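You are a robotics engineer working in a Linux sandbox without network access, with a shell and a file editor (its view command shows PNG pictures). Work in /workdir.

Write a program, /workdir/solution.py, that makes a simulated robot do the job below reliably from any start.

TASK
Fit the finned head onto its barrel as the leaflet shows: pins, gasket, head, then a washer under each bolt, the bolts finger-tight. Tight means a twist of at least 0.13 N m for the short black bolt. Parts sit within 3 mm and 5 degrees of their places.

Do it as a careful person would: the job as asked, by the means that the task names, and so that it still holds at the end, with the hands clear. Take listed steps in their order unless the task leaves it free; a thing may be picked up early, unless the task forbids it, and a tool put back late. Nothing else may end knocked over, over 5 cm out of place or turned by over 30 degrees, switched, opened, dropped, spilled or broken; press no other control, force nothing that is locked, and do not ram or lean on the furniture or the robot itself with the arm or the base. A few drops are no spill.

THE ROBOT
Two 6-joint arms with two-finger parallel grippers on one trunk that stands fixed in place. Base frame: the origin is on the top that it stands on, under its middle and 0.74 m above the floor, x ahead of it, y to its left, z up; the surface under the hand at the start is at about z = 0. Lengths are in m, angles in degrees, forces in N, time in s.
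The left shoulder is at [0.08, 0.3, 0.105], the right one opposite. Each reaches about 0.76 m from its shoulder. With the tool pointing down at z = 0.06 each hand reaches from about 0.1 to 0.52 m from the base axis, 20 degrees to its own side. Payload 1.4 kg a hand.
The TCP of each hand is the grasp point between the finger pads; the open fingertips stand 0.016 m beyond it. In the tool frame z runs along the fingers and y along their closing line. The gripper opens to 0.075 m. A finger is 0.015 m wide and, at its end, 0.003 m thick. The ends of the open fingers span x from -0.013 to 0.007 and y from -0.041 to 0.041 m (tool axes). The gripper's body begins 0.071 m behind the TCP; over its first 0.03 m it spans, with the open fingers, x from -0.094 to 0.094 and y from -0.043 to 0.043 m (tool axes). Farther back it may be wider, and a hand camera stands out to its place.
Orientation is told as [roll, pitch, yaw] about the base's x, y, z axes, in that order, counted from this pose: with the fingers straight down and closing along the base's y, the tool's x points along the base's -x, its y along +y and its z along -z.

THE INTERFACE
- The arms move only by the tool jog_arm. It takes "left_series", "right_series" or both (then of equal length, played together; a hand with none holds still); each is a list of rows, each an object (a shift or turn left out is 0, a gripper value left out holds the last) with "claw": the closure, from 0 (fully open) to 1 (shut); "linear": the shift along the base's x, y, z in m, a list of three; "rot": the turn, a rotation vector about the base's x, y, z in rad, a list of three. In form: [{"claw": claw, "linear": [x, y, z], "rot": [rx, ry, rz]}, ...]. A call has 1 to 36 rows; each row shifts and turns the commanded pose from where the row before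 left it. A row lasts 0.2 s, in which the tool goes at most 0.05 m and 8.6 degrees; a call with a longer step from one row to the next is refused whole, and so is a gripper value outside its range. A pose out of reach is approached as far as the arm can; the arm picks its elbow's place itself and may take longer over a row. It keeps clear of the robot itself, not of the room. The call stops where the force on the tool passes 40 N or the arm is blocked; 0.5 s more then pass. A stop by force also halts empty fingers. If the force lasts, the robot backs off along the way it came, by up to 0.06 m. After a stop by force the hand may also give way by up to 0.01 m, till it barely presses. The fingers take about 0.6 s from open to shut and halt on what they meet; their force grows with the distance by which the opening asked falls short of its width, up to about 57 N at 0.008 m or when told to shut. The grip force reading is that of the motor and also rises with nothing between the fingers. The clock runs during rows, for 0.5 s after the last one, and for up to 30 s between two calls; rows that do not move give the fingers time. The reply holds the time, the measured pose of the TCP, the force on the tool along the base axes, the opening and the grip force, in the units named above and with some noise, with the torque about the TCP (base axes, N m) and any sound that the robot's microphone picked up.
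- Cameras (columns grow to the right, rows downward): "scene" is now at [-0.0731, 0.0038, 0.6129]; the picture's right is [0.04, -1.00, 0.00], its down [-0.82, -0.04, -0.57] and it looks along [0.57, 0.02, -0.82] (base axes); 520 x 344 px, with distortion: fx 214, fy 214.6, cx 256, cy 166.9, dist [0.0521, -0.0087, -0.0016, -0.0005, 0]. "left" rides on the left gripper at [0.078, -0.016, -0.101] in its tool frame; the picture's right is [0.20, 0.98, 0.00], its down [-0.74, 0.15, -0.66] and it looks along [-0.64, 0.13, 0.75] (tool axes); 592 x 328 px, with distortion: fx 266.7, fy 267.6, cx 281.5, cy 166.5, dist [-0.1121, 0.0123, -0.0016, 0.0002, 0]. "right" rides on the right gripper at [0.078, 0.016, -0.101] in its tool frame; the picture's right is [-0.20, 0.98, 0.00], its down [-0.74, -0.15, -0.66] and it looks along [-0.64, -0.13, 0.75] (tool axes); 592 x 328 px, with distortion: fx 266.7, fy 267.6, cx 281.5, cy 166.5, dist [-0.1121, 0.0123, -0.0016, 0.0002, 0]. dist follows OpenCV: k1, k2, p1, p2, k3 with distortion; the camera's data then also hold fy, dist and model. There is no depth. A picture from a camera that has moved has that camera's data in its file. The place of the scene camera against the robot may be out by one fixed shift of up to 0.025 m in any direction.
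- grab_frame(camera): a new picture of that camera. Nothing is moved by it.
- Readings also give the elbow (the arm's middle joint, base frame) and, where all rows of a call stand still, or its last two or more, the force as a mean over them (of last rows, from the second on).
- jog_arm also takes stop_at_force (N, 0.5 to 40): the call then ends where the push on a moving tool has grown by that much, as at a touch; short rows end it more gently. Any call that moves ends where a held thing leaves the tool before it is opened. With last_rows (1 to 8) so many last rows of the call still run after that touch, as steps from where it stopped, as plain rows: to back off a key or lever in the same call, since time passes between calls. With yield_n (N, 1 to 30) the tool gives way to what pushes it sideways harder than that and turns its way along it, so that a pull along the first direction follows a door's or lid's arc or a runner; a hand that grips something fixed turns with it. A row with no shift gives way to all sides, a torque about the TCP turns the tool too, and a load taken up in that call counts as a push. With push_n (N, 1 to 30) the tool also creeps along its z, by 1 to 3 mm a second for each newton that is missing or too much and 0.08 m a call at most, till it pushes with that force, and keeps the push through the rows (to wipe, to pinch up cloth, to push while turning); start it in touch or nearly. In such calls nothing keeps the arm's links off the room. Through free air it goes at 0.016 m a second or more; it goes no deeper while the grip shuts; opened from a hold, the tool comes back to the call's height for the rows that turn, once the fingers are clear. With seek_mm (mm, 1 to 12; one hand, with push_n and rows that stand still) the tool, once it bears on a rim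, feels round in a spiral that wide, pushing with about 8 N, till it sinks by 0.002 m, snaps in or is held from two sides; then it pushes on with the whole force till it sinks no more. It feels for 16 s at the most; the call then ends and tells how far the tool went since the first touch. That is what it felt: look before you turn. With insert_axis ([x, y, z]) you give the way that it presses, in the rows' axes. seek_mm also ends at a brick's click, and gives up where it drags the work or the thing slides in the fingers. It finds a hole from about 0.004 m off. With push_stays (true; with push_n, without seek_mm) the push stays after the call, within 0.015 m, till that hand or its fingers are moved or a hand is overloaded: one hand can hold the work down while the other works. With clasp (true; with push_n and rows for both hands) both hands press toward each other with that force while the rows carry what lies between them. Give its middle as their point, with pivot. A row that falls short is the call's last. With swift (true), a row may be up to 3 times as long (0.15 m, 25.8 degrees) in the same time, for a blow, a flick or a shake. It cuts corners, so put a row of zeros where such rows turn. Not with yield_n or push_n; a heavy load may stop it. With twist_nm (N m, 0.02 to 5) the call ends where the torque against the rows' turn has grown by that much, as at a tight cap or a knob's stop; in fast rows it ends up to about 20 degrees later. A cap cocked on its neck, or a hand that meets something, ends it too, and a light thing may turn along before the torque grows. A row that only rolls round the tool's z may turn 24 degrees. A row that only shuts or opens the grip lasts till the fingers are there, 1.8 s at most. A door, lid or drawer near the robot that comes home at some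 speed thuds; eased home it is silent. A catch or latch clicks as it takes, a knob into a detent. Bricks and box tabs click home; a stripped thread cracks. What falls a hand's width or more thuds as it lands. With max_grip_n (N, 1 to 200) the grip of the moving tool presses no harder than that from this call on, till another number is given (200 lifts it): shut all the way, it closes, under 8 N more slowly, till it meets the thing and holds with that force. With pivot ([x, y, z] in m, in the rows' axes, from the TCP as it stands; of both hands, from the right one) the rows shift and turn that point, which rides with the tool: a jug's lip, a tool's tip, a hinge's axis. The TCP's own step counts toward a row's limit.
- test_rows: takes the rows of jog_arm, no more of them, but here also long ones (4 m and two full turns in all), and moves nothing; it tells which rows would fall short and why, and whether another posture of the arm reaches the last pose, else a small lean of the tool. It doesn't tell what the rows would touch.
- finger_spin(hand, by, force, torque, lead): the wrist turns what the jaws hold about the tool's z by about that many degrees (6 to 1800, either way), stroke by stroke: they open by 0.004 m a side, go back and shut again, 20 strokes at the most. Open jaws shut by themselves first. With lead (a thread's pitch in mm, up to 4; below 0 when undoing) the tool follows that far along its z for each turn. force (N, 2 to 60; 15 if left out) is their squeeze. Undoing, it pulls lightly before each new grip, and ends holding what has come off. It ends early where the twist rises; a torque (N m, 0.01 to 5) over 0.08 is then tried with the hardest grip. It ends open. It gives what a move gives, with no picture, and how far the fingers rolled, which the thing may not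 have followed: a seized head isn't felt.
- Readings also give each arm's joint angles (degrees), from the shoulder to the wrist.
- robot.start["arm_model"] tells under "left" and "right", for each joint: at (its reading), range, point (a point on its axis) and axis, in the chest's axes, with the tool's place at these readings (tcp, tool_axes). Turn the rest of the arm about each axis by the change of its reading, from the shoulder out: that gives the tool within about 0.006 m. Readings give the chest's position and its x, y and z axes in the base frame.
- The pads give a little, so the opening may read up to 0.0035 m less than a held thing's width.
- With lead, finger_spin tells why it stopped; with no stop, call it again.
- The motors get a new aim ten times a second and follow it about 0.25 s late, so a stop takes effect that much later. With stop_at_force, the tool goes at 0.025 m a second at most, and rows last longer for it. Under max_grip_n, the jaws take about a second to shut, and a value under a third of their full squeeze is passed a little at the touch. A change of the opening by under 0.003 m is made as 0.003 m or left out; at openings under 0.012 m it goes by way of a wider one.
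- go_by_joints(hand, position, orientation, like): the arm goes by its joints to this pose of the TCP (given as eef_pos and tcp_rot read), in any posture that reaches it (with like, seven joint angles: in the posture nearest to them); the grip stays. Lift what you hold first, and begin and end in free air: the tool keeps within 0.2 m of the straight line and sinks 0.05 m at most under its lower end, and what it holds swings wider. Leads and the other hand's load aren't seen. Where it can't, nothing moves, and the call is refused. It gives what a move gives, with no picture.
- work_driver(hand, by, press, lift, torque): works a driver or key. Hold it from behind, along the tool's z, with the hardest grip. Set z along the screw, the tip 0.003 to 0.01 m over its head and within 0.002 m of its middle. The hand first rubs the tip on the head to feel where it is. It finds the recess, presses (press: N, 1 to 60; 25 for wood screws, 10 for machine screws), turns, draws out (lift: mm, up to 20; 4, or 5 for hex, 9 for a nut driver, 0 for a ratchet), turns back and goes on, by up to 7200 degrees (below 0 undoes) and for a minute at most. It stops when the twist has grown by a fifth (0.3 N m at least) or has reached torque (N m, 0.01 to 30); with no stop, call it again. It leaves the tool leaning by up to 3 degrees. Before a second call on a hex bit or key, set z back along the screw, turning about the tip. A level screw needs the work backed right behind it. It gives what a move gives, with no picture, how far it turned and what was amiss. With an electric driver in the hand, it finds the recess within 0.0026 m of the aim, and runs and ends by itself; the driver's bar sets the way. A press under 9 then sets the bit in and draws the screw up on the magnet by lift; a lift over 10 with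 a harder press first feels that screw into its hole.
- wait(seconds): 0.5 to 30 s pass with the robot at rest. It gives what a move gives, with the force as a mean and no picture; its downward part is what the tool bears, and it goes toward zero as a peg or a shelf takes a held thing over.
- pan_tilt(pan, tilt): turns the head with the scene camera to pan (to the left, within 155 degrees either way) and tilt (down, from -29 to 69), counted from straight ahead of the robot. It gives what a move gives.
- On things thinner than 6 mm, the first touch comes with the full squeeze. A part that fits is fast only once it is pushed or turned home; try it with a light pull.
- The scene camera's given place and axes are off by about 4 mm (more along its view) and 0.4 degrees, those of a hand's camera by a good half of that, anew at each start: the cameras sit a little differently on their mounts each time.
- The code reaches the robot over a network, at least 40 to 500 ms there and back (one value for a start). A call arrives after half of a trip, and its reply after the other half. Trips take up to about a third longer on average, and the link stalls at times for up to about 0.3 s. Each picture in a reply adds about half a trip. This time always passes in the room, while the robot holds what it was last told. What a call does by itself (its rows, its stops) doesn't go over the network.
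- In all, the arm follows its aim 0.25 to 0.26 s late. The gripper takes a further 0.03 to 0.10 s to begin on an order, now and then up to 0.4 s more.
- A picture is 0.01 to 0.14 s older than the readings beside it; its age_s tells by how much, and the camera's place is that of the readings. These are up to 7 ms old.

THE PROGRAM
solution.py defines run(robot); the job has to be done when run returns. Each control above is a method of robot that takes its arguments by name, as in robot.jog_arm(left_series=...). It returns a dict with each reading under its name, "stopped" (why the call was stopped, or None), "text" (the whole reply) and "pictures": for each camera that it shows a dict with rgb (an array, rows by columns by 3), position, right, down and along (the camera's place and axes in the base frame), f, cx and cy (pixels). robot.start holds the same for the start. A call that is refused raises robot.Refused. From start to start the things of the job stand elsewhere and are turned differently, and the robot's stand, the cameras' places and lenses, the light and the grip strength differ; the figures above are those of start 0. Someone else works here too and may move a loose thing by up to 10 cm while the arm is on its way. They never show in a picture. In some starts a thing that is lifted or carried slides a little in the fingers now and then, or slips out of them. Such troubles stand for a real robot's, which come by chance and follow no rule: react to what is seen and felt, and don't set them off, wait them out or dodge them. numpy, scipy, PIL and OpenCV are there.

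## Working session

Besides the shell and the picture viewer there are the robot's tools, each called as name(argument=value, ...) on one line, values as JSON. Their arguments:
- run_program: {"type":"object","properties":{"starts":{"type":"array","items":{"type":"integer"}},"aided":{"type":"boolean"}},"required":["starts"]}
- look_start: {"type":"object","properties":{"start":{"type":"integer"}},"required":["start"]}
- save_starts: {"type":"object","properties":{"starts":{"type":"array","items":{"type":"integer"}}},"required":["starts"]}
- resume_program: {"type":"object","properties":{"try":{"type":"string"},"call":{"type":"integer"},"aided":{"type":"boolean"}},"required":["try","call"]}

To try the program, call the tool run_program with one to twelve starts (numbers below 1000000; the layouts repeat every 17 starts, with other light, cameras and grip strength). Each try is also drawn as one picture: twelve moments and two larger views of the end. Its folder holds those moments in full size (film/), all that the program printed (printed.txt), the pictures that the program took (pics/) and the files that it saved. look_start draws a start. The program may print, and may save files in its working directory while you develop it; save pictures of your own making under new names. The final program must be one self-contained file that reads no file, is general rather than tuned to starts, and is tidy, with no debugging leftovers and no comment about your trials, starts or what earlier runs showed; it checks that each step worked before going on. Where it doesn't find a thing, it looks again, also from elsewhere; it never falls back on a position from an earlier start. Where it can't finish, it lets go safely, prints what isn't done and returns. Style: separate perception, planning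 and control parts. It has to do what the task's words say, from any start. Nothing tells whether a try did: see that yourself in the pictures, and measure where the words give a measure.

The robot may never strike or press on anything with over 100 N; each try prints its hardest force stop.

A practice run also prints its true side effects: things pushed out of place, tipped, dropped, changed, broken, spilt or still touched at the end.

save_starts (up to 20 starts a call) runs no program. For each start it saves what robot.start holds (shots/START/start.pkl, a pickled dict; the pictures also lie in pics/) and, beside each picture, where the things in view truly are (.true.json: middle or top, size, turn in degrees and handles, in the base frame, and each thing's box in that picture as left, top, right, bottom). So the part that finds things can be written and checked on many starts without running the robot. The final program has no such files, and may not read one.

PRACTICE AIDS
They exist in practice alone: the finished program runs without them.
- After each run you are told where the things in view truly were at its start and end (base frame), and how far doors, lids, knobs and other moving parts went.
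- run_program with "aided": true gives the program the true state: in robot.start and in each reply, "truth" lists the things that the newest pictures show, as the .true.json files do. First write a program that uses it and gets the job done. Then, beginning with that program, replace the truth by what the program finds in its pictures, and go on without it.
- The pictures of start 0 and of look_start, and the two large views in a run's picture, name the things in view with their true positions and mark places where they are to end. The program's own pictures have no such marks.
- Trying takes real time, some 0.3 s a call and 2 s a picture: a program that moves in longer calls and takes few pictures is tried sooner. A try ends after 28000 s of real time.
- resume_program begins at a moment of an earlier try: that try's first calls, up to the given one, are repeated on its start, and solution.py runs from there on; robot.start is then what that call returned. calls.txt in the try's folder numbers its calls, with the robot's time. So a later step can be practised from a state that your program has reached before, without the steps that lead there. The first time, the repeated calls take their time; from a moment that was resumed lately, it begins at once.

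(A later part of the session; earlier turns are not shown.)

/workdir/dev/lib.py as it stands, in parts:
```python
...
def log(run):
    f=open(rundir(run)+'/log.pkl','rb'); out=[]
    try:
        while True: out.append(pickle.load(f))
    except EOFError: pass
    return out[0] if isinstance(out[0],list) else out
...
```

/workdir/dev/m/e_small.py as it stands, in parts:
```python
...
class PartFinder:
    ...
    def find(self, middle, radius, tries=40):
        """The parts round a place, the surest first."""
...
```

```bash
cd /workdir/dev; cat m/h_work.py m/e_held.py
```

```text
# ---------------------------------------------------------------- control: moving about and looking

LANDMARKS = ("barrel", "gasket", "head", "gasket board", "bolt board")
SMALL_THINGS_LAYER = Block.on(np.eye(4), 0.3, 0, 0, 0.07, 1, 1)


class Workplace:
    """Both arms at the table: leads them about, and finds out with their cameras what is where."""

    def __init__(self, robot):
        self.robot = robot
        self.arms = [Arm(robot, side) for side in ("left", "right")]
        self.arms[0].partner, self.arms[1].partner = self.arms[::-1]
        self.calibration = Calibration([arm.kin for arm in self.arms])
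        self.bench, self.scene_offset, self.posts = Bench(), np.zeros(3), {}

    def nearer_first(self, point):
        return sorted(self.arms, key=lambda arm: norm(point - arm.kin.base))

    def obstacles(self, arm, but=(), other_at=None):
        other = arm.partner
        return [TABLE, MAST, *arm_blocks(other.kin, other.q if other_at is None else other_at, other.width, ARMS_APART),
                *self.bench.blocks(but)]

    def room(self, arm, width=0.0):
        load = arm.part and np.vstack([block.corners() for block in arm.part.blocks()])
        return Room(arm.kin, [*self.obstacles(arm), SMALL_THINGS_LAYER], max(arm.width, width), load)

    def apart(self, arm, q, other_q):
        """How much room an arm has from the other one."""
        other = arm.partner
        return Room(arm.kin, arm_blocks(other.kin, other_q, other.width, ARMS_APART), arm.width).round_all(q)

    def go(self, arm, q, **options):
        """Leads an arm through free air; sends the other one to its rest if that is in the way."""
        if np.abs(q - arm.q).max() < 1.5:
            return
        other, width = arm.partner, max(arm.width, options.get("width") or 0)
        if other.part is None and self.apart(arm, q, other.q) < 0.015:
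            self.park(other)
        try:
            way = self.room(arm, width).route(arm.q, q)
        except Trouble:
            if other.part is not None or np.abs(other.q - PARKED).max() < 5:
                raise
            other.travel(self.room(other).route(other.q, PARKED))
            way = self.room(arm, width).route(arm.q, q)
        arm.travel(way, **options)

    def park(self, arm):
        self.go(arm, PARKED)

    def aligned_picture(self, arm, things, hulls=()):
        """A picture by which the hand's pose has been set right against known things, and whether that worked."""
        picture = arm.picture()
        leeway = spread(2, 0.4) if things == [self.bench["barrel"]] else spread(0.8, 0.2)
        correction = self.bench.register(picture.without(hulls), things, leeway)
        if correction is not None:
            picture.pose, arm.fix = correction @ picture.pose, correction @ arm.fix
        return picture, correction is not None

    # -- the large things

    def scene_pictures(self):
        for pan, tilt in ((0, 55), (25, 60), (-25, 60), (0, 42)):
            self.robot.pan_tilt(pan=pan, tilt=tilt)
            picture = Picture(self.robot.grab_frame(camera="scene")["pictures"]["scene"])
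            picture.pose = shift(*self.scene_offset) @ picture.pose
            yield picture

    def find_from_afar(self, names):
        """Finds large things roughly with the scene camera, whose place is set right by what is known."""
        poses = {}
        for picture in self.scene_pictures():
            known = [thing for thing in self.bench.all(*LANDMARKS) if thing.name not in names]
            if known:
                correction = self.bench.register(picture, known, spread(6, 0.4))
                picture.pose = picture.pose if correction is None else correction @ picture.pose
            elif "barrel" not in poses:
                barrel = find_large(picture, "barrel")
                self.scene_offset[2] = 0 if barrel is None else DECK_Z - barrel[2, 3]
                picture.pose = shift(*self.scene_offset) @ picture.pose
            for name in names:
                pose = None if name in poses else find_large(picture, name)
                if pose is not None:
                    poses[name] = upright(*pose[:2, 3], LEVELS[name], yaw_of(pose))
            if len(poses) == len(names):
                return poses
        raise Trouble("not found: " + ", ".join(name for name in names if name not in poses))

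    def fit_large(self, picture, thing):
        shape = self.bench.shape(thing)
        if self.calibration.count(kin=picture.kin) < 2:
            return locate(picture, [thing.pose], shape, 56)
        fit = track([picture], thing.pose, shape, spread(3, 0.7), (5, 4, 3, 2, 2))
        if fit.score > 0.75 and self.calibration.count(thing=thing):
            return fit
        poses = [thing.pose @ turn(2, yaw) for yaw in (-4, -2, 0, 2, 4)]
        anew = locate_level(picture, poses, shape, 28, spread((10, 10, 3), (0.7, 0.7, 3)))
        return anew if anew.score > fit.score + 0.05 else fit

    def sight(self, picture, things):
        """Fits the large things that a hand's picture shows; gives those that were found."""
        found = []
        for thing in things:
            eye, others = picture.pose[:3, 3], self.bench.blocks([thing])
            edges = place(thing.pose, thing.outline(place(inv(thing.pose), eye))[:, :3])
            least = 0.35 if "board" in thing.name else 0.5
            if norm(eye - thing.pose[:3, 3]) > 0.42 or view_of(picture, picture.pose, edges, others).mean() < least:
                continue
            fit = self.fit_large(picture, thing)
            fit.score < 0.7 and say(thing.name, 'score %.2f shown %.2f' % (fit.score, fit.shown), untwist(inv(thing.pose) @ fit.pose) / U6)  # DEV
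            if fit.score > 0.6 and fit.shown > 0.3:
                self.calibration.add(picture, thing, fit)
                found.append(thing)
                self.check_front(picture, thing, fit)
        return found

    def check_front(self, picture, thing, fit):
        if thing.name in FRONTS and not thing.fitted:
            exact = copy.copy(picture)
            exact.pose = thing.pose @ inv(self.calibration.sightings[-1][3])
            thing.front_evidence += front_evidence(exact, thing, self.bench.blocks([thing]))
            if thing.front_evidence < 0:
                self.calibration.turn_round(thing)

    def go_to_best(self, arm, views, merit, wanted, allowed=lambda q: True):
        """Takes the hand's camera to the best of some viewpoints that has room."""
        room = self.room(arm)
        ranked = [q for q, _ in sorted(views, key=lambda v: np.abs(v[0] - arm.q).max() / 4000 - merit(*v))]
        for need in (wanted, 0.7 * wanted):
            for q in itertools.islice((q for q in ranked if room.round_all(q) > need and allowed(q)), 4):
                try:
                    way = room.route(arm.q, q, need)
                except Trouble:
                    continue
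                if np.abs(q - arm.q).max() > 1:
                    arm.travel(way)
                return
        raise Trouble("no place to look from")

    def calibrate(self, arm):
        """Looks at the barrel from several postures, which shows how the arm differs from its readings."""
        barrel, pictures = self.bench["barrel"], []
        deck = place(barrel.pose, DECK_OUTLINE[::6, :3])
        views = [(q, camera) for q, camera in viewpoints(arm.kin, [barrel.pose[:3, 3]], (0.17, 0.27), (-10, 30))
                 if unit(camera[:3, 3] - barrel.pose[:3, 3])[2] > 0.6 and view_of(arm.lens, camera, deck, []).mean() > 0.9]
        for _ in range(6):
            first = not pictures
            self.go_to_best(arm, views, lambda q, _: self.calibration.gain(arm.kin, q, barrel) / 16
                            - first * norm(q[4:] - (90, 0)) / 300, (0.06, 0.04, 0.03)[len(pictures)])
            picture = arm.picture()
            views = [view for view in views if np.abs(view[0] - arm.q).max() > 10]
            if self.sight(picture, [barrel]):
                self.scene_offset[:2] = (barrel.pose - barrel.first_pose)[:2, 3]
                for thing in self.bench.things:
                    if not self.calibration.count(thing=thing):
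                        thing.pose = shift(*self.scene_offset[:2]) @ thing.first_pose
                if not first:
                    self.sight(picture, self.bench.all(*LANDMARKS[1:]))
                pictures.append(picture)
            if len(pictures) == 3:
                return pictures
        raise Trouble(f"the {arm.side} hand's camera doesn't find the barrel")

    def make_sure_of_front(self, thing):
        """Looks at a thing from further sides till it is plain which way its front points."""
        for arm in self.nearer_first(thing.pose[:3, 3]) * 2:
            if thing.front_evidence > 0.45:
                return
            others = self.bench.blocks([thing])
            edges = place(thing.pose, thing.outline(Z)[::5, :3])

            def merit(_, camera):
                fronts = [front_view(arm.lens, camera, thing.pose @ turn(2, yaw), thing.name, others) for yaw in (0, 180)]
                return max(fronts) + 2 * min(view_of(arm.lens, camera, edges, others).mean(), 0.8)
            self.park(arm.partner)
            views = [view for view in viewpoints(arm.kin, [edges.mean(0)], (0.17, 0.3), (-10, 45))
                     if np.abs(view[0] - arm.q).max() > 15]
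            self.go_to_best(arm, views, merit, 0.03)
            self.sight(arm.picture(), self.bench.all(*LANDMARKS))
        if thing.front_evidence < 0.15:
            raise Trouble(f"the front of the {thing.name} can't be made out")

    def find_again(self, thing):
        """Finds a large thing that isn't where it was."""
        for arm in self.arms:
            self.park(arm)
        pose = self.find_from_afar([thing.name])[thing.name]
        self.calibration.forget(thing)
        thing.pose = thing.first_pose = pose
        thing.front_evidence = 0.0
        self.make_sure_of_front(thing)

    def view_stack(self, arm, marks, cover, hulls=(), liking=lambda camera: 0, allowed=lambda q: True):
        """An aligned picture from a place where the hand's camera sees both the stack and some points on or over it."""
        barrel = self.bench["barrel"]
        stack, others = place(barrel.pose, barrel.outline(Z)[::8, :3]), self.bench.blocks([barrel])
        if arm not in self.posts:
            self.posts[arm] = list(viewpoints(arm.kin, [barrel.pose[:3, 3] + 0.03 * Z], (0.16, 0.39), (-5, 45), 1000))

        def merit(_, camera):
            sight = marks.mean(0) - camera[:3, 3]
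            return (2 * view_of(arm.lens, camera, marks, cover).mean()
                    + 2 * min(view_of(arm.lens, camera, stack, others).mean(), 0.85)
                    - 4 * max(norm(sight), 0.17) - 2 * abs(unit(sight)[2] + 0.65) + liking(camera))
        views = self.posts[arm] + [(arm.q, arm.kin.true(arm.q) @ arm.kin.mount)]
        for _ in range(3):
            self.go_to_best(arm, views, merit, 0.03, allowed)
            picture, aligned = self.aligned_picture(arm, [barrel], hulls)
            if aligned:
                say('   view merit %.2f' % merit(0, picture.pose), 'sight', marks.mean(0) - picture.pose[:3, 3])  # DEV
                return picture
            views = [view for view in views if np.abs(view[0] - arm.q).max() > 20]
        raise Trouble("the barrel isn't where it was")

    # -- the small parts

    def comb(self, arm, middle, half, count, pictures=(), calibrating=False):
        """Takes pictures till the table round a place has been seen from several sides."""
        grid = box_corners(*[np.arange(-h - 0.1, h + 0.101, 0.02) for h in half], [0])
        weights = np.exp(-norm(np.maximum(np.abs(grid[:, :2]) - half, 0), axis=1) / 0.08)
        spots, blocks, pictures = place(middle, grid), self.bench.blocks(), list(pictures)
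        tops = heights([block for thing in self.bench.all(*LANDMARKS) for block in thing.blocks()], spots)
        spots[:, 2] = tops + 0.012
        weights = weights * within_reach(spots) * np.where(tops > 0.037, 3, 1) * (tops < 0.0385)
        spots, weights = spots[weights > 0], weights[weights > 0]
        coverage = Coverage(spots, weights, blocks)
        views = list(viewpoints(arm.kin, spots[weights > 0.5 * min(weights.max(), 1)], (0.2, 0.3), (-25, 15)))
        for picture in pictures:
            coverage.add(picture)
        for _ in range(count):
            self.go_to_best(arm, views, lambda _, camera: coverage.gain(arm.lens, camera), 0.03)
            pictures.append(arm.picture())
            if calibrating:
                self.sight(pictures[-1], self.bench.all(*LANDMARKS))
            coverage.add(pictures[-1])
        return pictures

    def align(self, pictures):
        for picture in pictures:
            picture.pose = picture.kin.true(picture.q) @ picture.kin.mount
            correction = self.bench.register(picture, self.bench.all(*LANDMARKS), spread(1.2, 0.3))
            picture.pose = picture.pose if correction is None else correction @ picture.pose

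    def missing(self, name):
        """How many parts of a kind are neither fitted nor known to lie somewhere."""
        fitted = [part for part in self.bench["barrel"].fitted if part.name == name]
        return len(SEATS[name]) - len(fitted) - len(self.bench.all(name))

    def note_parts(self, name, pictures, middle, radius):
        """Adds the parts that some pictures show round a place to what is known."""
        for part in PartFinder(name, pictures, self.bench).find(middle, radius):
            part.trust -= 0.1 * sum(overlap(part, other) for other in self.bench.disproved)
            say('   candidate', name, '%.2f' % part.trust, part.middle * 1e3, 'L' * bool(lies(part.pose)), dev_miss(part)) if part.trust > 0.6 else None  # DEV
            if part.trust > 0.62 and self.missing(name) > 0 and not any(overlap(part, other) for other in self.bench.all(name)):
                self.bench.things.append(part)

    def search_for(self, name, last_seen):
        """Looks for missing parts: round where one was last, then all over the table."""
        wanted = self.missing(name)
        tiles = sorted(box_corners((0.3, 0.46), (-0.42, -0.21, 0, 0.21, 0.42), [0]), key=lambda p: norm(p - last_seen))
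        for middle in ([last_seen * (1, 1, 0)] * 2 + tiles) * 2:
            arm = self.nearer_first(middle)[0]
            self.park(arm.partner)
            pictures = self.comb(arm, shift(*middle), (0.09, 0.09), 4)
            self.align(pictures)
            self.note_parts(name, pictures, middle, 0.2)
            if self.missing(name) < wanted:
                return
        raise Failure(f"a {name} is nowhere to be found")

    def look_at_hands(self):
        """Finds how the cameras sit on the hands, and takes the arms out of the scene camera's view."""
        for arm in self.arms:
            self.calibration.see_fingers(arm.kin, arm.picture(self.robot.start["pictures"][arm.side]), arm.width)
            arm.travel([PARKED])
            self.calibration.see_fingers(arm.kin, arm.picture(), arm.width)
            arm.grip(0.026)
            arm.picture()

    def survey(self):
        """Calibrates the arms and finds everything."""
        for arm in self.arms:
            self.park(arm)
        poses = self.find_from_afar(list(LEVELS))
        self.bench.things = [Thing(name, poses[name]) for name in LEVELS]
        pictures = {}
        for arm, name in zip(self.arms, ("gasket board", "bolt board")):
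            seen = self.calibrate(arm)
            pictures[name] = self.comb(arm, self.bench[name].pose, BODIES[name][0][4:], 6, seen, calibrating=True)
            self.park(arm)
        self.bench["leaflet"].pose = self.find_from_afar(["leaflet"])["leaflet"]
        for board, names in (("gasket board", ["pin"]), ("bolt board", ["washer", "bolt"])):
            self.align(pictures[board])
            for name in names:
                self.note_parts(name, pictures[board], self.bench[board].pose[:3, 3], 0.26)
        for name in FRONTS:
            self.make_sure_of_front(self.bench[name])


# ---------------------------------------------------------------- perception: parts in the hand and on the stack

PINCH = np.array([-0.001, 0, 0.009])
# How far off its seat a part may be: sideways and up in millimetres, tilted in degrees.
SEAT_SLACK = {"pin": (1.8, 2, 5), "gasket": (2, 1.8, 2), "head": (2, 1.6, 1.5), "washer": (1.6, 1.8, 5), "bolt": (2.5, 3, 5)}


def fit_in_hand(pictures, hand, held, shape):
    """Fits a part that was gripped in a certain way; the fit's pose counts from the hand's."""
    def outline(eye):
        return carried(held, shape(place(inv(held), eye)))
    fit = track(pictures, hand, outline, spread((1.2, 0.8, 1.2), (1, 2, 1)), (4, 3, 3, 2, 2), pivot=PINCH)
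    fit.pose = inv(hand) @ fit.pose @ held
    return fit


def fit_slipped(pictures, hand, held, shape):
    """Fits a part that may have slid down between the fingers, or swung about them."""
    down = unit(-hand[2, :3] * (1, 0, 1))
    slips = [shift(*PINCH + down * slide) @ turn(1, swing) @ shift(*-PINCH)
             for slide in (-0.003, 0, 0.003, 0.006, 0.009) for swing in (0, -6, 6, -13, 13, -22, 22)]
    return max((fit_in_hand(pictures, hand, slip @ held, shape) for slip in slips), key=lambda fit: fit.support)


def fit_on_stack(pictures, name, goal):
    """Fits a part at its seat or, if that is plainly better, beside or over it; what is sunk in the stack is left out."""
    sunk = {"pin": 0.014, "bolt": 0.04}.get(name, -1)

    def outline(eye):
        edges = SHAPES[name](eye)
        return edges[edges[:, 2] > sunk]
    if name == "washer":
        offsets, leeway = [(0, 0, 0), *ring(0, 0.003, 6), *ring(0, 0.006, 10)], spread((2, 2, 0.15), (0.5, 0.5, 0.01))
    else:
        offsets = Z * np.arange(0, 0.042 if name == "bolt" else 0.014, 0.003)[:, None]
        leeway = spread(1.5, (1, 1, 1 if name in FRONTS else 0.01))
    fits = [track(pictures, shift(*offset) @ goal, outline, leeway, (4, 3, 2, 2)) for offset in offsets]
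    return max(fits, key=lambda fit: fit.support + 0.08 * is_seated(name, fit.pose, goal))


def find_on_stack(pictures, name, goal):
    """The pose of a part near its seat, or None. A bright pin hardly shows on the deck, but the dark hole is gone."""
    fit = fit_on_stack(pictures, name, goal)
    say('   inspect', name, 'score %.2f shown %.2f' % (fit.score, fit.shown), gap(goal, fit.pose) / U6, dev_miss(Thing(name, fit.pose)))  # DEV
    if name == "pin":
        darkness = np.mean([hole_darkness(picture, place(goal, PIN_DEPTH * Z)) for picture in pictures])
        say('   darkness %.2f' % darkness)  # DEV
        return None if darkness > 0.5 else fit.pose if fit.score > 0.6 else goal
    return fit.pose if fit.score > (0.4 if name == "bolt" else 0.5) else None


def is_seated(name, pose, goal):
    if pose is None:
        return False
    miss, (sideways, up, tilt) = gap(goal, pose) / spread(1, 1), SEAT_SLACK[name]
    return norm(miss[:2]) < sideways and abs(miss[2]) < up and norm(miss[3:5]) < tilt


def hole_darkness(picture, mouth):
    """By what share a small hole in the deck is darker than the deck round it."""
    inside, beside = (picture.sample(picture.pixels(mouth + ring(0, radius, 12)))[0].mean(1) for radius in (0.002, 0.009))
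    return 1 - np.median(inside) / np.median(beside)
```

```bash
cd /workdir/dev; cat m/f_grip.py m/f_plan.py; cat lib.py
```

```text
# ---------------------------------------------------------------- planning: grips

PAD = np.array([(x, 0, z) for z in np.arange(3, 15.5, 0.5) for x in np.arange(6, -16, -0.5)
                if z < 14.4 + 0.16 * x and x > -6.5 - 0.88 * (13.5 - z)]) * MM
HOVER, SPIN_OPENING, DETOUR_COST = 0.06, 0.031, 1.5

# Where the parts belong, counted from the barrel; the bolts as they rest before they are turned.
HEAD_TOP = GASKET_THICKNESS + BOSS_HEIGHT
TIGHT_BOLT_Z, LOOSE_BOLT_RISE, THREAD_LEAD = HEAD_TOP + WASHER_THICKNESS - SHANK_LENGTH, 0.0065, 0.0015
SEATS = {"pin": [shift(x, y, -PIN_DEPTH) for x, y in PIN_HOLES],
         "gasket": [shift(0, 0, GASKET_THICKNESS)], "head": [shift(0, 0, GASKET_THICKNESS)],
         "washer": [shift(x, y, HEAD_TOP) for x, y in BOLT_HOLES],
         "bolt": [shift(x, y, TIGHT_BOLT_Z + LOOSE_BOLT_RISE) for x, y in BOLT_HOLES]}
# How high over its seat a part first meets the stack, and how high over it the fingers let go.
FITTING = {"pin": (0.012, 0.0), "gasket": (0.012, 0.005), "head": (0.01, 0.0), "washer": (0.0, 0.001),
           "bolt": (0.0385, 0.008)}


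class Grip:
    """A way to hold a part: the hand's pose in the part's frame, its opening before, the width after, and a cost."""

    def __init__(self, pose, opening, width, cost=0.0):
        self.pose, self.opening, self.width, self.cost = pose, opening, width, cost


def pinch(lean, floor, top, depth=1.0):
    """The hand leaning on a round part, its fingertips down to a floor and at most a depth past the part's axis."""
    pose, side = tool_pose((0, 0, 0), 0, lean), np.sign(lean)
    pad = place(pose, PAD)
    rise = floor - pad[:, 2].min()
    past = pad[:, 0] * side
    return shift(-side * max(past[pad[:, 2] + rise < top].mean(), past.max() - depth), 0, rise) @ pose


def end_grips(floor, top, opening, width, depths):
    upright_grips = [Grip(pinch(lean, floor, top), opening, width, abs(lean - 22) / 60) for lean in (5, 15, 25, 35)]
    return upright_grips + [Grip(pinch(lean, floor, top, depth), opening, width, cost + 0.4 * k) for k, depth in enumerate(depths)
                            for lean, cost in ((44, 0.5), (52, 0.6), (60, 0.9), (-36, 1.0), (-45, 1.0))]


def side_grips(name, places, opening, width):
    """Grips across a rod that lies, good only for laying it down elsewhere."""
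    grips = [Grip(shift(0, 0, s) @ turn(1, -90) @ tool_pose((0, 0, 0), heading, lean) @ shift(-0.002 * (lean > 0), 0, -0.011),
                  opening, width, k / 10 + abs(lean) / 100)
             for k, s in enumerate(places) for heading in (0, 180) for lean in (0, -12, 20)]
    shut, body = np.vstack(both_fingers(FINGER_SKIN, width + 0.003)), Thing(name, np.eye(4)).blocks()
    return [grip for grip in grips if min(block.distance(place(grip.pose, shut)).min() for block in body) > 0]


GRIPS = {"pin": end_grips(0.0135, PIN_LENGTH, 0.02, 0.0085, (0.0038,)),
         "bolt": end_grips(0.049, BOLT_LENGTH, 0.028, 0.0165, (0.008, 0.006)),
         "washer": [Grip(pinch(lean, floor, WASHER_THICKNESS), 0.032, 0.022, cost + lean / 25)
                    for lean in (0, 8, 16, 24, 32) for floor, cost in ((-0.0013, 0), (0.0007, 0.8))],
         "gasket": [Grip(tool_pose((x, y, -0.001), heading, lean) @ shift(0.002, 0, -0.0095), 0.043, width, abs(lean - 12) / 60)
                    for lean in (0, 10, 20, 30) for x, y, width, headings in
                    ((0.0414, -0.003, 0.028, (90, 270)), (-0.0414, -0.003, 0.028, (90, 270)), (0, 0.0394, 0.024, (0, 180)))
                    for heading in headings],
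         "head": [Grip(tool_pose((0, 0, 0.046), heading, lean) @ shift(*-PINCH), 0.044, 0.0274, abs(lean - 22) / 60)
                  for lean in (5, 15, 25, 33) for heading in range(0, 360, 15)]}
SIDE_GRIPS = {"pin": side_grips("pin", (0.012,), 0.019, 0.0085),
              "bolt": side_grips("bolt", (0.029, 0.022, 0.015, 0.008), 0.018, 0.008) + side_grips("bolt", (0.056,), 0.028, 0.0165)}


def like_poses(name, pose):
    """The poses in which a part looks the same."""
    if name in FRONTS:
        return [pose]
    ends = [np.eye(4)] if name == "bolt" else [np.eye(4), shift(0, 0, BODIES[name][0][3]) @ turn(1, 180)]
    return [pose @ end @ turn(2, spin) for end in ends for spin in range(0, 360, 10)]


class Transfer:
    """A plan for one arm to take a part with a grip and to set it down; the poses are the part's."""

    def __init__(self, arm, grip, start, goal, cost):
        self.arm, self.grip, self.start, self.goal, self.cost = arm, grip, start, goal, cost
        self.is_detour, self.held = False, inv(grip.pose)


class GripPlanner:
    """Chooses how an arm takes and sets down a part among the given obstacles."""

    def __init__(self, arm, name, seat, blocks, failed=()):
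        self.arm, self.name, self.seat, self.blocks, self.failed = arm, name, seat, blocks, failed
        self.rooms, self.settings = {}, {}

    def cost(self, grip):
        return grip.cost + 0.6 * sum(plan.arm is self.arm and np.allclose(plan.grip.pose, grip.pose) for plan in self.failed)

    def easiest(self, grip, poses, lift, raised=0.0):
        """The cost of the easiest of a part's poses for a grip, and that pose."""
        if grip.opening not in self.rooms:
            self.rooms[grip.opening] = Room(self.arm.kin, self.blocks, grip.opening)
        room, best = self.rooms[grip.opening], (np.inf, None)
        for pose in poses:
            hand = shift(0, 0, raised) @ pose @ grip.pose
            if hand[2, 2] < -0.45 and abs(hand[2, 1]) < 0.37:
                cost = room.strain(hand, lift) + 5 * hand[2, 1] ** 2
                if cost < best[0]:
                    eye = place(shift(0, 0, 0.03) @ hand, self.arm.kin.mount[:3, 3])
                    cost += 1.5 * (1 - in_sight(eye, place(pose, CORES.get(self.name, [Z * 0.05])) + 0.004 * Z,
                                                self.blocks).mean()) * (raised == 0)
                best = min(best, (cost, pose), key=lambda b: b[0])
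        return best

    def taking(self, grip, pose):
        return self.easiest(grip, like_poses(self.name, pose), HOVER)

    def setting(self, grip):
        if grip not in self.settings:
            entry, release = FITTING[self.name]
            self.settings[grip] = self.easiest(grip, like_poses(self.name, self.seat)[:36], entry - release + 0.03, release + 0.003)
        return self.settings[grip]

    def transfer(self, start, limit):
        """The cheapest plan to bring the part from a pose to its seat, if one costs less than a limit."""
        best = None
        for cost, grip in sorted(((self.cost(grip), grip) for grip in GRIPS[self.name]), key=lambda g: g[0]):
            take, first = self.taking(grip, start) if cost < limit else (np.inf, None)
            put, last = self.setting(grip) if cost + take < limit else (np.inf, None)
            if cost + take + put < limit:
                limit = cost + take + put
                best = Transfer(self.arm, grip, first, last, limit)
        return best

    def free_spots(self, count=8):
        """Flat places with room round them, the handiest for this arm first."""
        spots = box_corners(np.arange(0.18, 0.47, 0.02), np.arange(-0.42, 0.43, 0.02), [0])
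        ground = [block for block in self.blocks if block.corners()[:, 2].max() < 0.01]
        levels = heights(ground, spots[:, None] + ring(0, 0.04, 8))
        spots[:, 2] = levels.max(1)
        room = np.min([block.distance(spots + 0.008 * Z) for block in self.blocks if block not in ground], 0)
        merit = (np.minimum(room, 0.065) - 0.12 * np.abs(norm(spots - self.arm.kin.base, axis=1) - 0.27)
                 + 0.005 * (spots[:, 2] > 0) - (np.ptp(levels, axis=1) > 0.001) - (room < 0.04))
        for _ in range(count):
            if merit.max() > -0.5:
                spot = spots[merit.argmax()]
                merit[norm(spots - spot, axis=1) < 0.05] = -1
                yield spot, ground

    def detour(self, start, planners, limit):
        """The cheapest plan to lay a rod down where one of the arms can take it as its seat needs."""
        takings = [(*self.taking(grip, start), grip) for grip in SIDE_GRIPS.get(self.name, [])]
        takings = sorted(((cost + self.cost(grip) + DETOUR_COST, first, grip) for cost, first, grip in takings), key=lambda t: t[0])
        takings = [taking for taking in takings if taking[0] < limit][:6]
        best, yaws = None, np.arange(0, 360, 20.0)
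        for spot, ground in self.free_spots() if takings else []:
            for rest in lying(self.name, ground, np.tile(spot, (len(yaws), 1)), yaws):
                onward = cheapest(planner.transfer(rest, min(limit - takings[0][0], 3)) for planner in planners)
                for take, first, grip in takings if onward else []:
                    put, last = self.easiest(grip, [rest], HOVER, 0.002)
                    if take + put + onward.cost < limit:
                        limit = take + put + onward.cost
                        best = Transfer(self.arm, grip, first, last, limit)
                        best.is_detour = True
            if best and best.cost < takings[0][0] + 1.5:
                break
        return best


def spinning(kin, blocks, top):
    """The cost, the lean and the first and last heading of the best strokes for turning a bolt with its top here."""
    room, headings, best = Room(kin, blocks, SPIN_OPENING), azimuth(kin, top) + np.arange(105, -106, -15), (np.inf,)
    for lean in (6, 13, 20, 27, 34, 41):
        strains = [room.strain(spin_pose(top, heading, lean), 0.03) for heading in headings]
        for steps in (8, 12):
            for k in range(len(headings) - steps):
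                cost = max(strains[k:k + steps + 1]) + lean / 30 + 0.3 * (steps == 8)
                best = min(best, (cost, lean, headings[k], headings[k + steps]))
    return best


def spin_pose(top, heading, lean):
    return upright(*top, heading) @ pinch(lean, -0.008, 0)


def cheapest(plans):
    return min((plan for plan in plans if plan), key=lambda plan: plan.cost, default=None)


# ---------------------------------------------------------------- planning: room to move

def skin(corners, spacing):
    """Points all over the surface of a convex body."""
    points = []
    for a, b, c in corners[ConvexHull(corners).simplices]:
        n = int(np.ceil(max(norm(a - b), norm(b - c), norm(c - a)) / spacing))
        points += [a + (b - a) * i / n + (c - a) * j / n for i in range(n + 1) for j in range(n + 1 - i)]
    points = np.array(points)
    _, first = np.unique(np.rint(points / (0.8 * spacing)), axis=0, return_index=True)
    return np.vstack([corners, points[first]])


FINGER_SKIN = np.vstack([skin(FINGER_HULLS[0], 0.004), skin(FINGER_HULLS[1], 0.009)])
BODY_SKIN = np.vstack([skin(box_corners((-0.094, 0.008), (-0.043, 0.043), (-0.071, -0.101)), 0.018),
                       skin(box_corners((-0.078, -0.01), (-0.034, 0.034), (-0.101, -0.2)), 0.025),
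                       skin(box_corners((0, 0.075), (-0.025, 0.025), (-0.115, -0.135)), 0.025)])
CAMERA_SKIN = skin(box_corners((-0.022, 0.022), (-0.022, 0.022), (-0.025, 0.002)), 0.012)
TABLE = Block.on(np.eye(4), 0.3, 0, -0.2, 0, 1.5, 1.5)
MAST = Block.rod(np.zeros(3), np.array([-0.05, 0, 0.65]), 0.05)
PARKED = np.array([-25, -5, 75, 80, 90, 0.0])
ARMS_APART = 0.038     # the robot itself stops arms that come too near each other


def arm_blocks(kin, q, width, margin=0.0):
    """An arm from its foot to its hand, as obstacles."""
    frames = kin.true_links(q)
    joints, hand = [f[:3, 3] for f in frames], frames[-1]
    blocks = [Block.rod(kin.base, kin.base + 0.1 * Z, 0.06), Block.rod(joints[1], joints[2], 0.045),
              Block.rod(joints[2], joints[3], 0.055), Block.rod(joints[3], joints[4], 0.045),
              Block.on(hand, 0.008, 0, -0.2, -0.075, 0.105, 0.055),
              Block.on(hand, -0.035, 0, -0.075, -0.035, 0.043, max(width / 2 + 0.026, 0.055)),
              Block.on(hand, -0.02, 0, -0.035, -0.012, 0.027, width / 2 + 0.017),
              Block.on(hand, -0.01, 0, -0.012, 0.003, 0.017, width / 2 + 0.007),
              Block.on(hand, -0.003, 0, 0.003, 0.015, 0.01, width / 2 + 0.004)]
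    for block in blocks:
        block.margin = margin
    return blocks


class Room:
    """Tells how much room an arm has among obstacles, and finds it ways between them."""
    AMPLE = 0.07

    def __init__(self, kin, blocks, width, load=None):
        self.kin, self.blocks, self.load = kin, list(blocks), load
        self.fingers = np.vstack(both_fingers(FINGER_SKIN, width))
        self.body = np.vstack([BODY_SKIN, place(kin.nominal_mount, CAMERA_SKIN)])
        self.inverses, self.halves = np.array([b.inverse for b in self.blocks]), np.array([b.half for b in self.blocks])
        self.margins = np.array([b.margin for b in self.blocks])

    def gaps(self, points, ample=AMPLE):
        """The least distance of these points from each obstacle."""
        middle = points.mean(0)
        beyond = np.abs(self.inverses[:, :3] @ np.r_[middle, 1]) - self.halves
        near = norm(np.maximum(beyond, 0), axis=1) < norm(points - middle, axis=1).max() + ample + self.margins
        return np.array([min(b.distance(points).min() - b.margin, ample) if n else ample for b, n in zip(self.blocks, near)])

    def all_gaps(self, q, ample=AMPLE):
        """The room of fingers, hand, limbs and load at each obstacle, and of the hand at its own arm."""
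        frames = self.kin.true_links(q)
        joints = np.array([f[:3, 3] for f in frames])
        limbs = np.vstack([np.linspace(joints[2], joints[3], 7), joints[4:5]])
        fingers, body = place(frames[-1], self.fingers), place(frames[-1], self.body)
        own = [Block.rod(self.kin.base, self.kin.base + 0.1 * Z, 0.06), Block.rod(joints[1], joints[2], 0.045)]
        gaps = [self.gaps(fingers, ample), self.gaps(body, ample), self.gaps(limbs, ample + 0.05) - 0.05,
                [min(b.distance(np.vstack([body, fingers[::20]])).min() + 0.01, ample) for b in own]]
        if self.load is not None:
            gaps.append(self.gaps(place(frames[-1], self.load), ample))
        return np.concatenate(gaps)

    def round_all(self, q, ample=AMPLE):
        return self.all_gaps(q, ample).min()

    def strain(self, pose, lift):
        """How tight and awkward it is for the hand to come down to a pose; infinite where it can't."""
        fingers = np.minimum(*[self.gaps(place(shift(0, 0, up) @ pose, self.fingers), 0.005) for up in (0, 0.008)])
        if fingers.min() < -0.0012:
            return np.inf
        q, above = self.kin.solve(pose, 4, 1), self.kin.solve(shift(0, 0, lift) @ pose, 3, 1)
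        if q is None or above is None:
            return np.inf
        rest = self.all_gaps(q, 0.02)[len(self.blocks):]
        if rest.min() < 0.004:
            return np.inf
        limits = np.clip(1 - np.minimum(q - LOWER, UPPER - q) / 15, 0, 1)
        return (2 * ((1 - fingers / 0.005) ** 3).sum() + 2 * ((1 - np.minimum(rest, 0.02) / 0.02) ** 2).sum()
                + limits @ limits + 0.2 * (q[5] / 90) ** 2 + 0.3 * ((q[4] - 90) / 45) ** 2 + max(0, -q[1] / 40) ** 2)

    def passes(self, way, wanted):
        """Whether a way keeps the wanted room, save where one of its ends is tighter."""
        ends = [(self.kin.true(q)[:3, 3], self.all_gaps(q, wanted + 0.003) - 0.002) for q in (way[0], way[-1])]
        for a, b in zip(way, way[1:]):
            count = int(np.abs(b - a).max() / 2.0) + 2
            for share in sorted(np.linspace(0, 1, count), key=lambda s: abs(s - 0.5)):
                q = a + (b - a) * share
                point = self.kin.true(q)[:3, 3]
                least = np.min([gaps + 0.2 * norm(point - end) for end, gaps in ends], 0)
                if (self.all_gaps(q, wanted + 0.003) < np.minimum(least, wanted)).any():
                    return False
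        return True

    def route(self, start, goal, wanted=0.025):
        """Joint waypoints from start to goal, lifting the arm where the direct way is tight."""
        for room in (wanted, 0.55 * wanted):
            ways = [[self.lifted(start, up), self.lifted(goal, down)]
                    for up, down in sorted(itertools.product((0, 6, 14, 25, 40), repeat=2), key=sum)]
            ways += [[self.lifted(start, lift), np.r_[start[0], PARKED[1:]], np.r_[goal[0], PARKED[1:]], self.lifted(goal, lift)]
                     for lift in (0, 10)]
            for middle in ways:
                way = [start, *middle, goal]
                if self.passes(way, room):
                    return [b for a, b in zip(way, way[1:]) if np.abs(b - a).max() > 0] or [goal]
        raise Trouble("no free way for the arm")

    @staticmethod
    def lifted(q, angle):
        return np.clip(q - angle * np.array([0, 0.75, 0.25, 0, 0, 0]), np.minimum(LOWER + 3, q), np.maximum(UPPER - 3, q))


# ---------------------------------------------------------------- planning: where to look from

RANDOM = np.random.default_rng(0)


def azimuth(kin, point):
    return np.arctan2(point[1] - kin.base[1], point[0] - kin.base[0]) / DEG


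def viewpoints(kin, targets, distances, tilts, count=250):
    """Joints, and the camera's pose at them, for many looks at one of the targets."""
    for _ in range(count):
        point = targets[RANDOM.integers(len(targets))]
        pose = (turn(2, azimuth(kin, point) + RANDOM.uniform(-90, 90)) @ turn(0, RANDOM.uniform(-25, 25))
                @ tool_pose((0, 0, 0), 0, RANDOM.uniform(*tilts)))
        sight = place(pose @ kin.mount @ turn(0, RANDOM.uniform(2, 22)), Z * RANDOM.uniform(*distances))
        q = kin.solve(shift(*(point - sight)) @ pose, 4, 1)
        if q is not None:
            yield q, kin.true(q) @ kin.mount


class Coverage:
    """Counts from how many directions the spots of an area have been seen well."""
    WORTH = np.array([1, 0.8, 0.45, 0.1])

    def __init__(self, spots, weights, blocks):
        self.spots, self.weights, self.blocks = spots, weights, blocks
        self.count, self.rays = np.zeros(len(spots)), []

    def news(self, lens, camera):
        rays = camera[:3, 3] - self.spots
        good = view_of(lens, camera, self.spots, self.blocks) & (unit(rays)[:, 2] > 0.5)
        fresh = np.min([np.ones(len(rays))] + [norm(unit(rays) - old, axis=1) / 0.45 for old in self.rays], 0)
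        return good * fresh * np.clip((0.46 - norm(rays, axis=1)) / 0.16, 0, 1), np.where(good[:, None], unit(rays), 9)

    def gain(self, lens, camera):
        worth = np.interp(self.count, range(len(self.WORTH)), self.WORTH)
        return (self.news(lens, camera)[0] * worth) @ self.weights / self.weights.sum()

    def add(self, picture):
        news, rays = self.news(picture, picture.pose)
        self.count += news
        self.rays.append(rays)
import pickle,time,sys,glob,json
for f in open('/workdir/dev/order.txt').read().split(): exec(compile(open(f'/workdir/dev/m/{f}.py').read(),f'/workdir/dev/m/{f}.py','exec'))
np.set_printoptions(precision=2,suppress=True,linewidth=220); U6=spread(1,1)
def rundir(run): return glob.glob(f'/workdir/runs/{run}*')[0]
def log(run):
    f=open(rundir(run)+'/log.pkl','rb'); out=[]
    try:
        while True: out.append(pickle.load(f))
    except EOFError: pass
    return out[0] if isinstance(out[0],list) else out
def shots(run,cam=None):
    out=[]
    for name,k,r,x in log(run):
        if name=='grab_frame' and (cam is None or k['camera']==cam):
            c=k['camera']; p=Picture(r['pictures'][c]); p.n=x['n']; p.cam=c; p.truth=r.get('truth'); p.x=x
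            if c in x:
                p.kin=Kinematics(c); p.kin.set_flaws(x[c][1]); p.q=x[c][0]; p.w=x[c][2]; p.tool=p.kin.true(p.q); p.pose=p.tool@p.kin.mount
                p.hidden=p.cover([place(p.tool,h) for h in hand_hulls(p.w)])
            out.append(p)
    return out
def save(f,im): cv2.imwrite(f if '/' in f else '/workdir/v/'+f,im[...,::-1] if im.ndim==3 else im)
def grid(ims,cols):
    ims=list(ims); h=max(i.shape[0] for i in ims); w=max(i.shape[1] for i in ims)
    ims=[np.pad(i,((0,h-i.shape[0]),(0,w-i.shape[1]),(0,0))) for i in ims]
    while len(ims)%cols: ims.append(np.zeros_like(ims[0]))
    return np.vstack([np.hstack(ims[i:i+cols]) for i in range(0,len(ims),cols)])
def crop(p,centre,half=50,sc=4,pts=(),gamma=1,label=None,flip=True):
    c=np.rint(p.pixels(np.array(centre)) if len(centre)==3 else centre).astype(int); hx,hy=np.broadcast_to(half,2)
    im=cv2.warpAffine(p.rgb,np.array([[sc,0,(hx-c[0]+.5)*sc-.5],[0,sc,(hy-c[1]+.5)*sc-.5]],float),(int(2*hx*sc),int(2*hy*sc)),flags=cv2.INTER_CUBIC)
    if gamma!=1: im=(255*(im/255.)**gamma).astype(np.uint8)
    for P,col in zip(pts,[(0,255,0),(255,0,255),(0,255,255),(255,255,0)]*3):
        if len(P)==0: continue
        uv=p.pixels(np.array(P)[:,:3]) if np.shape(P)[1]>2 else np.array(P)
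        for u,v in (uv-c+[hx+.5,hy+.5])*sc-.5:
            if abs(u)<1e4 and abs(v)<1e4: cv2.circle(im,(int(round(u)),int(round(v))),1 if sc>=4 else 0,col,-1)
    if flip and getattr(p,'cam','')!='scene': im=im[::-1,::-1].copy()
    cv2.putText(im,str(label if label is not None else getattr(p,'n','')),(3,14),0,0.5,(255,0,0),1)
    return im
def outl(p,pose,shape): return carried(pose,shape(place(inv(pose),p.pose[:3,3])))
def motion(run,n0=0,n1=10**9,side=None):
    for name,k,r,x in log(run)[1:]:
        if n0<=x['n']<=n1 and 'time_s' in r and name!='grab_frame':
            for s in ([side] if side else [a for a in ('left','right') if a+'_series' in k or k.get('hand')==a]):
                print(x['n'],name,r['time_s'],s,np.array(r[s+'_eef_pos'])*1000,r[s+'_tcp_rot'],'F',r[s+'_wrist_force'],'w',r[s+'_gripper_width'],r[s+'_gripper_force'],r['stopped'] or '')
def ortho(p,z,x0,x1,y0,y1,res=0.0004,gamma=0.6,lines=True):
    ys,xs=np.meshgrid(np.arange(y1,y0,-res),np.arange(x1,x0,-res))
    uv=p.pixels(np.stack([xs,ys,0*xs+z],-1)).astype(np.float32)
    im=cv2.remap(p.rgb,uv[...,0],uv[...,1],cv2.INTER_CUBIC); im=(255*(im/255.)**gamma).astype(np.uint8)
    if not lines: return im
    for x in np.arange(np.ceil(x0*100)+1,x1*100):
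        v=int(round((x1-x/100)/res)); im[v:v+1,::4]=(255,0,0); cv2.putText(im,str(int(x*10)),(0,v),0,0.3,(255,0,0),1)
    for y in np.arange(np.ceil(y0*100)+1,y1*100):
        u=int(round((y1-y/100)/res)); im[::4,u:u+1]=(255,0,0)
        if y%2==0: cv2.putText(im,str(int(y*10)),(u-12,10),0,0.3,(0,0,255),1)
    return im
def things(s):
    out={}
    for c in ('scene','left','right'):
        d=json.load(open(f'/workdir/shots/{s}/pics/000_{c}.true.json')); d=d if isinstance(d,list) else d['things']
        for o in d:
            if 'yaw' in o: out[(o['name'],tuple(o['centre']))]=o
    return list(out.values())
def reg(p,pose,shape,lee=spread(3,.6)):
    f=track([p],pose,shape,lee); p.pose=pose@inv(f.pose)@p.pose; return f
def start(s):
    d=pickle.load(open(f'/workdir/shots/{s}/start.pkl','rb')); p=Picture(d['pictures']['scene']); p.cam='scene'; p.truth=things(s); p.n=s; return p
def one(truth,n): return [o for o in truth if o['name']==n and 'yaw' in o]

def alltruth(run):
    T={}
    for name,k,r,x in log(run):
        for o in r.get('truth') or []:
            if 'yaw' in o: T[o['name'],tuple(o['centre'])]=o
    return list(T.values())
NAMES={'barrel':('finned cylinder barrel',.09),'gasket':('copper head gasket',.024),'head':('finned cylinder head',.008),'gasket board':('gasket board',0),'bolt board':('bolt board',0),'leaflet':('leaflet',0)}
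def truepose(T,n):
    o=one(T,NAMES[n][0])[0]; return upright(*o['centre'][:2],NAMES[n][1],o['yaw'])@shift(0,.011*(n=='gasket'),0)
SURV=['024_start20']+['025_start%d'%s for s in (21,32,33,30,29,24,27,25)]
def truebench(T):
    b=Bench(); b.things=[Thing(n,truepose(T,n)) for n in NAMES if one(T,NAMES[n][0])]; return b
def survey(run):
    """hand pictures with final calibration; bench as believed; truth"""
    L=log(run); x=L[-1][3]; T=alltruth(run); b=Bench(); b.things=[Thing(n,P) for n,P,_ in x['things']]; out=[]
    for p in shots(run):
        if p.cam!='scene' and p.n>12:
            p.kin.set_flaws(x[p.cam][1]); p.pose=p.kin.true(p.q)@p.kin.mount; out.append(p)
    return out,b,T
VERB=[0]
def say(*a):
    if VERB[0]: print(*a)
def replay(run):
    L=log(run); R=type('R',(),{'start':L[0][2]}); w=Workplace(R); pics={'left':[],'right':[]}; A={a.side:a for a in w.arms}
    for a in w.arms: w.calibration.see_fingers(a.kin,a.picture(R.start['pictures'][a.side]),a.width)
    for p in shots(run):
        if p.cam=='scene': w.scene=p; continue
        a=A[p.cam]; p.kin=a.kin; p.pose=a.kin.true(p.q)@a.kin.mount; a.lens=p; a.reading=PARKED.copy(); a.play=np.zeros(6); a.width=p.w
        if p.n<=12:
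            if p.w>.07: w.calibration.see_fingers(a.kin,p,p.w)
            continue
        if not w.bench.things: w.bench.things=[Thing(n,P) for n,P,_ in p.x['things']]
        k=len(pics[p.cam]); b=w.bench['barrel']; w.sight(p,[b])
        for t in w.bench.things:
            if not w.calibration.count(thing=t): t.pose=shift(*(b.pose-b.first_pose)[:3,3])@t.first_pose
        if k: w.sight(p,w.bench.all(*LANDMARKS[1:]))
        pics[p.cam].append(p)
    for p in pics['left']+pics['right']: p.pose=p.kin.true(p.q)@p.kin.mount
    return w,pics,alltruth(run)
def loadsv(s):
    th,ps,T=pickle.load(open('/workdir/dev/sv_%s.pkl'%s,'rb')); b=Bench(); b.things=[Thing(*t) for t in th]; P=[]
    for d in ps: p=Picture.__new__(Picture); p.__dict__.update(d); p.smooth=cv2.GaussianBlur(p.rgb.astype(np.float32),(0,0),0.7); P.append(p)
    return b,P,T
TN={'pin':'locating pin','washer':'thick washer','bolt':'short black bolt'}
SV=[20,21,32,33,30,29,24,27,25]
def bench_at(p):
    b=Bench()
    for n,P,F in p.x['things']:
        t=Thing(n,P); t.fitted=[Thing(*f) for f in F]; b.things.append(t)
    return b
```

```bash
cd /workdir/dev; cat > t1.py <<'E'
from lib import *
for run,n in (('041_start35',266),('041_start37',118),('041_start38',217),('041_start40',210),('041_start42',412)):
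    print('==',run)
    for name,k,r,x in log(run)[1:]:
        if n-2<=x['n']<=n+5 and name!='grab_frame':
            s=[a for a in ('left','right') if a+'_series' in k or k.get('hand')==a]
            s=s[0] if s else 'right'
            print(x['n'],name,r['time_s'],s,np.array(r[s+'_eef_pos'])*1000,'w',r[s+'_gripper_width'],r[s+'_gripper_force'],r['stopped'] or '', '|', r['text'][:r['text'].find('time_s')][:200].replace('\n',' '))
E
python3 t1.py
```

```text
== 041_start35
264 jog_arm 526.8 left [318.8  23.7 142.6] w 0.0318 0.1  | 
265 jog_arm 528.3 left [318.5  24.2 142.6] w 0.0318 0.1  | 
266 jog_arm 530.2 left [317.2  23.  142.5] w 0.0262 17.8  | 
267 jog_arm 532.5 left [318.1  22.1 182.8] w 0.0112 0.1 stopped in row 7 (left hand): the held thing left the tool; the commanded pose is now the measured one | 
268 go_by_joints 533.6 left [317.4  22.3 183.2] w 0.0 6.3  | 
269 jog_arm 538.2 left [290.5 426.9  79.1] w 0.0 6.3  | 
270 jog_arm 539.4 left [290.6 427.   79.1] w 0.0 6.2  | 
271 jog_arm 541.1 left [290.6 427.1  79.1] w 0.02 0.1  | 
== 041_start37
117 jog_arm 276.0 left [266.2 333.6  33.4] w 0.0447 0.0  | 
118 jog_arm 278.1 left [266.2 334.7  33. ] w 0.0291 30.4  | 
119 jog_arm 281.1 left [267.6 335.4  93.8] w 0.0 3.3 stopped in row 10 (left hand): the held thing left the tool; the commanded pose is now the measured one | 
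120 go_by_joints 282.1 left [268.1 335.1  93.7] w 0.0 3.4  | 
121 jog_arm 283.2 left [268.3 335.2  93.8] w 0.0 2.8  | 
122 jog_arm 284.9 left [268.3 335.2  93.8] w 0.02 0.0  | 
123 jog_arm 287.3 left [268.4 335.1 121.9] w 0.02 0.0  | 
== 041_start38
215 jog_arm 513.7 left [307.    4.5 139.7] w 0.0316 0.1  | 
216 jog_arm 515.5 left [306.3   5.8 139.4] w 0.0316 0.0  | 
217 jog_arm 517.6 left [305.1   5.2 139.2] w 0.0264 17.2  | 
218 jog_arm 519.7 left [306.5   6.  162.3] w 0.0065 0.0 stopped in row 5 (left hand): the held thing left the tool; the commanded pose is now the measured one | 
219 go_by_joints 521.0 left [306.7   6.1 162.5] w 0.0 7.0  | 
220 jog_arm 527.3 left [287.8 411.4  73.9] w 0.0 6.6  | 
221 jog_arm 528.6 left [287.8 411.3  74. ] w 0.0 6.8  | 
222 jog_arm 530.6 left [287.8 411.4  74.1] w 0.0201 0.0  | 
== 041_start40
209 jog_arm 445.1 right [394.2 -11.  146.9] w 0.0316 0.0  | 
210 jog_arm 447.2 right [394.2 -11.  146.9] w 0.0261 18.0  | 
211 jog_arm 449.9 right [394.8 -12.  170.1] w 0.0 8.6 stopped in row 5 (right hand): the held thing left the tool; the commanded pose is now the measured one | 
212 go_by_joints 450.9 right [394.8 -11.9 170.3] w 0.0 7.9  | 
213 jog_arm 452.1 right [394.7 -11.8 170.3] w 0.0 8.4  | 
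214 jog_arm 453.9 right [394.9 -12.2 170.4] w 0.0199 0.0  | 
215 jog_arm 460.2 right [ 372.9 -296.4   96. ] w 0.0449 0.1  | 
== 041_start42
410 jog_arm 899.0 right [ 368.  -307.6   34.1] w 0.0279 0.0  | 
411 jog_arm 900.7 right [ 367.7 -308.    33.7] w 0.0279 0.0  | 
412 jog_arm 902.5 right [ 367.6 -308.2   33.6] w 0.0179 41.8  | 
413 jog_arm 904.7 right [ 368.9 -308.6   72.9] w 0.0 40.4 stopped in row 7 (right hand): the held thing left the tool; the commanded pose is now the measured one | 
414 go_by_joints 905.8 right [ 368.6 -308.6   73. ] w 0.0 41.0  | 
415 jog_arm 907.0 right [ 368.6 -308.6   73. ] w 0.0 41.1  | 
416 jog_arm 908.8 right [ 368.7 -308.6   73. ] w 0.02 0.1  | 
417 jog_arm 911.2 right [ 369.9 -308.5  100.8] w 0.02 0.0  | 
```

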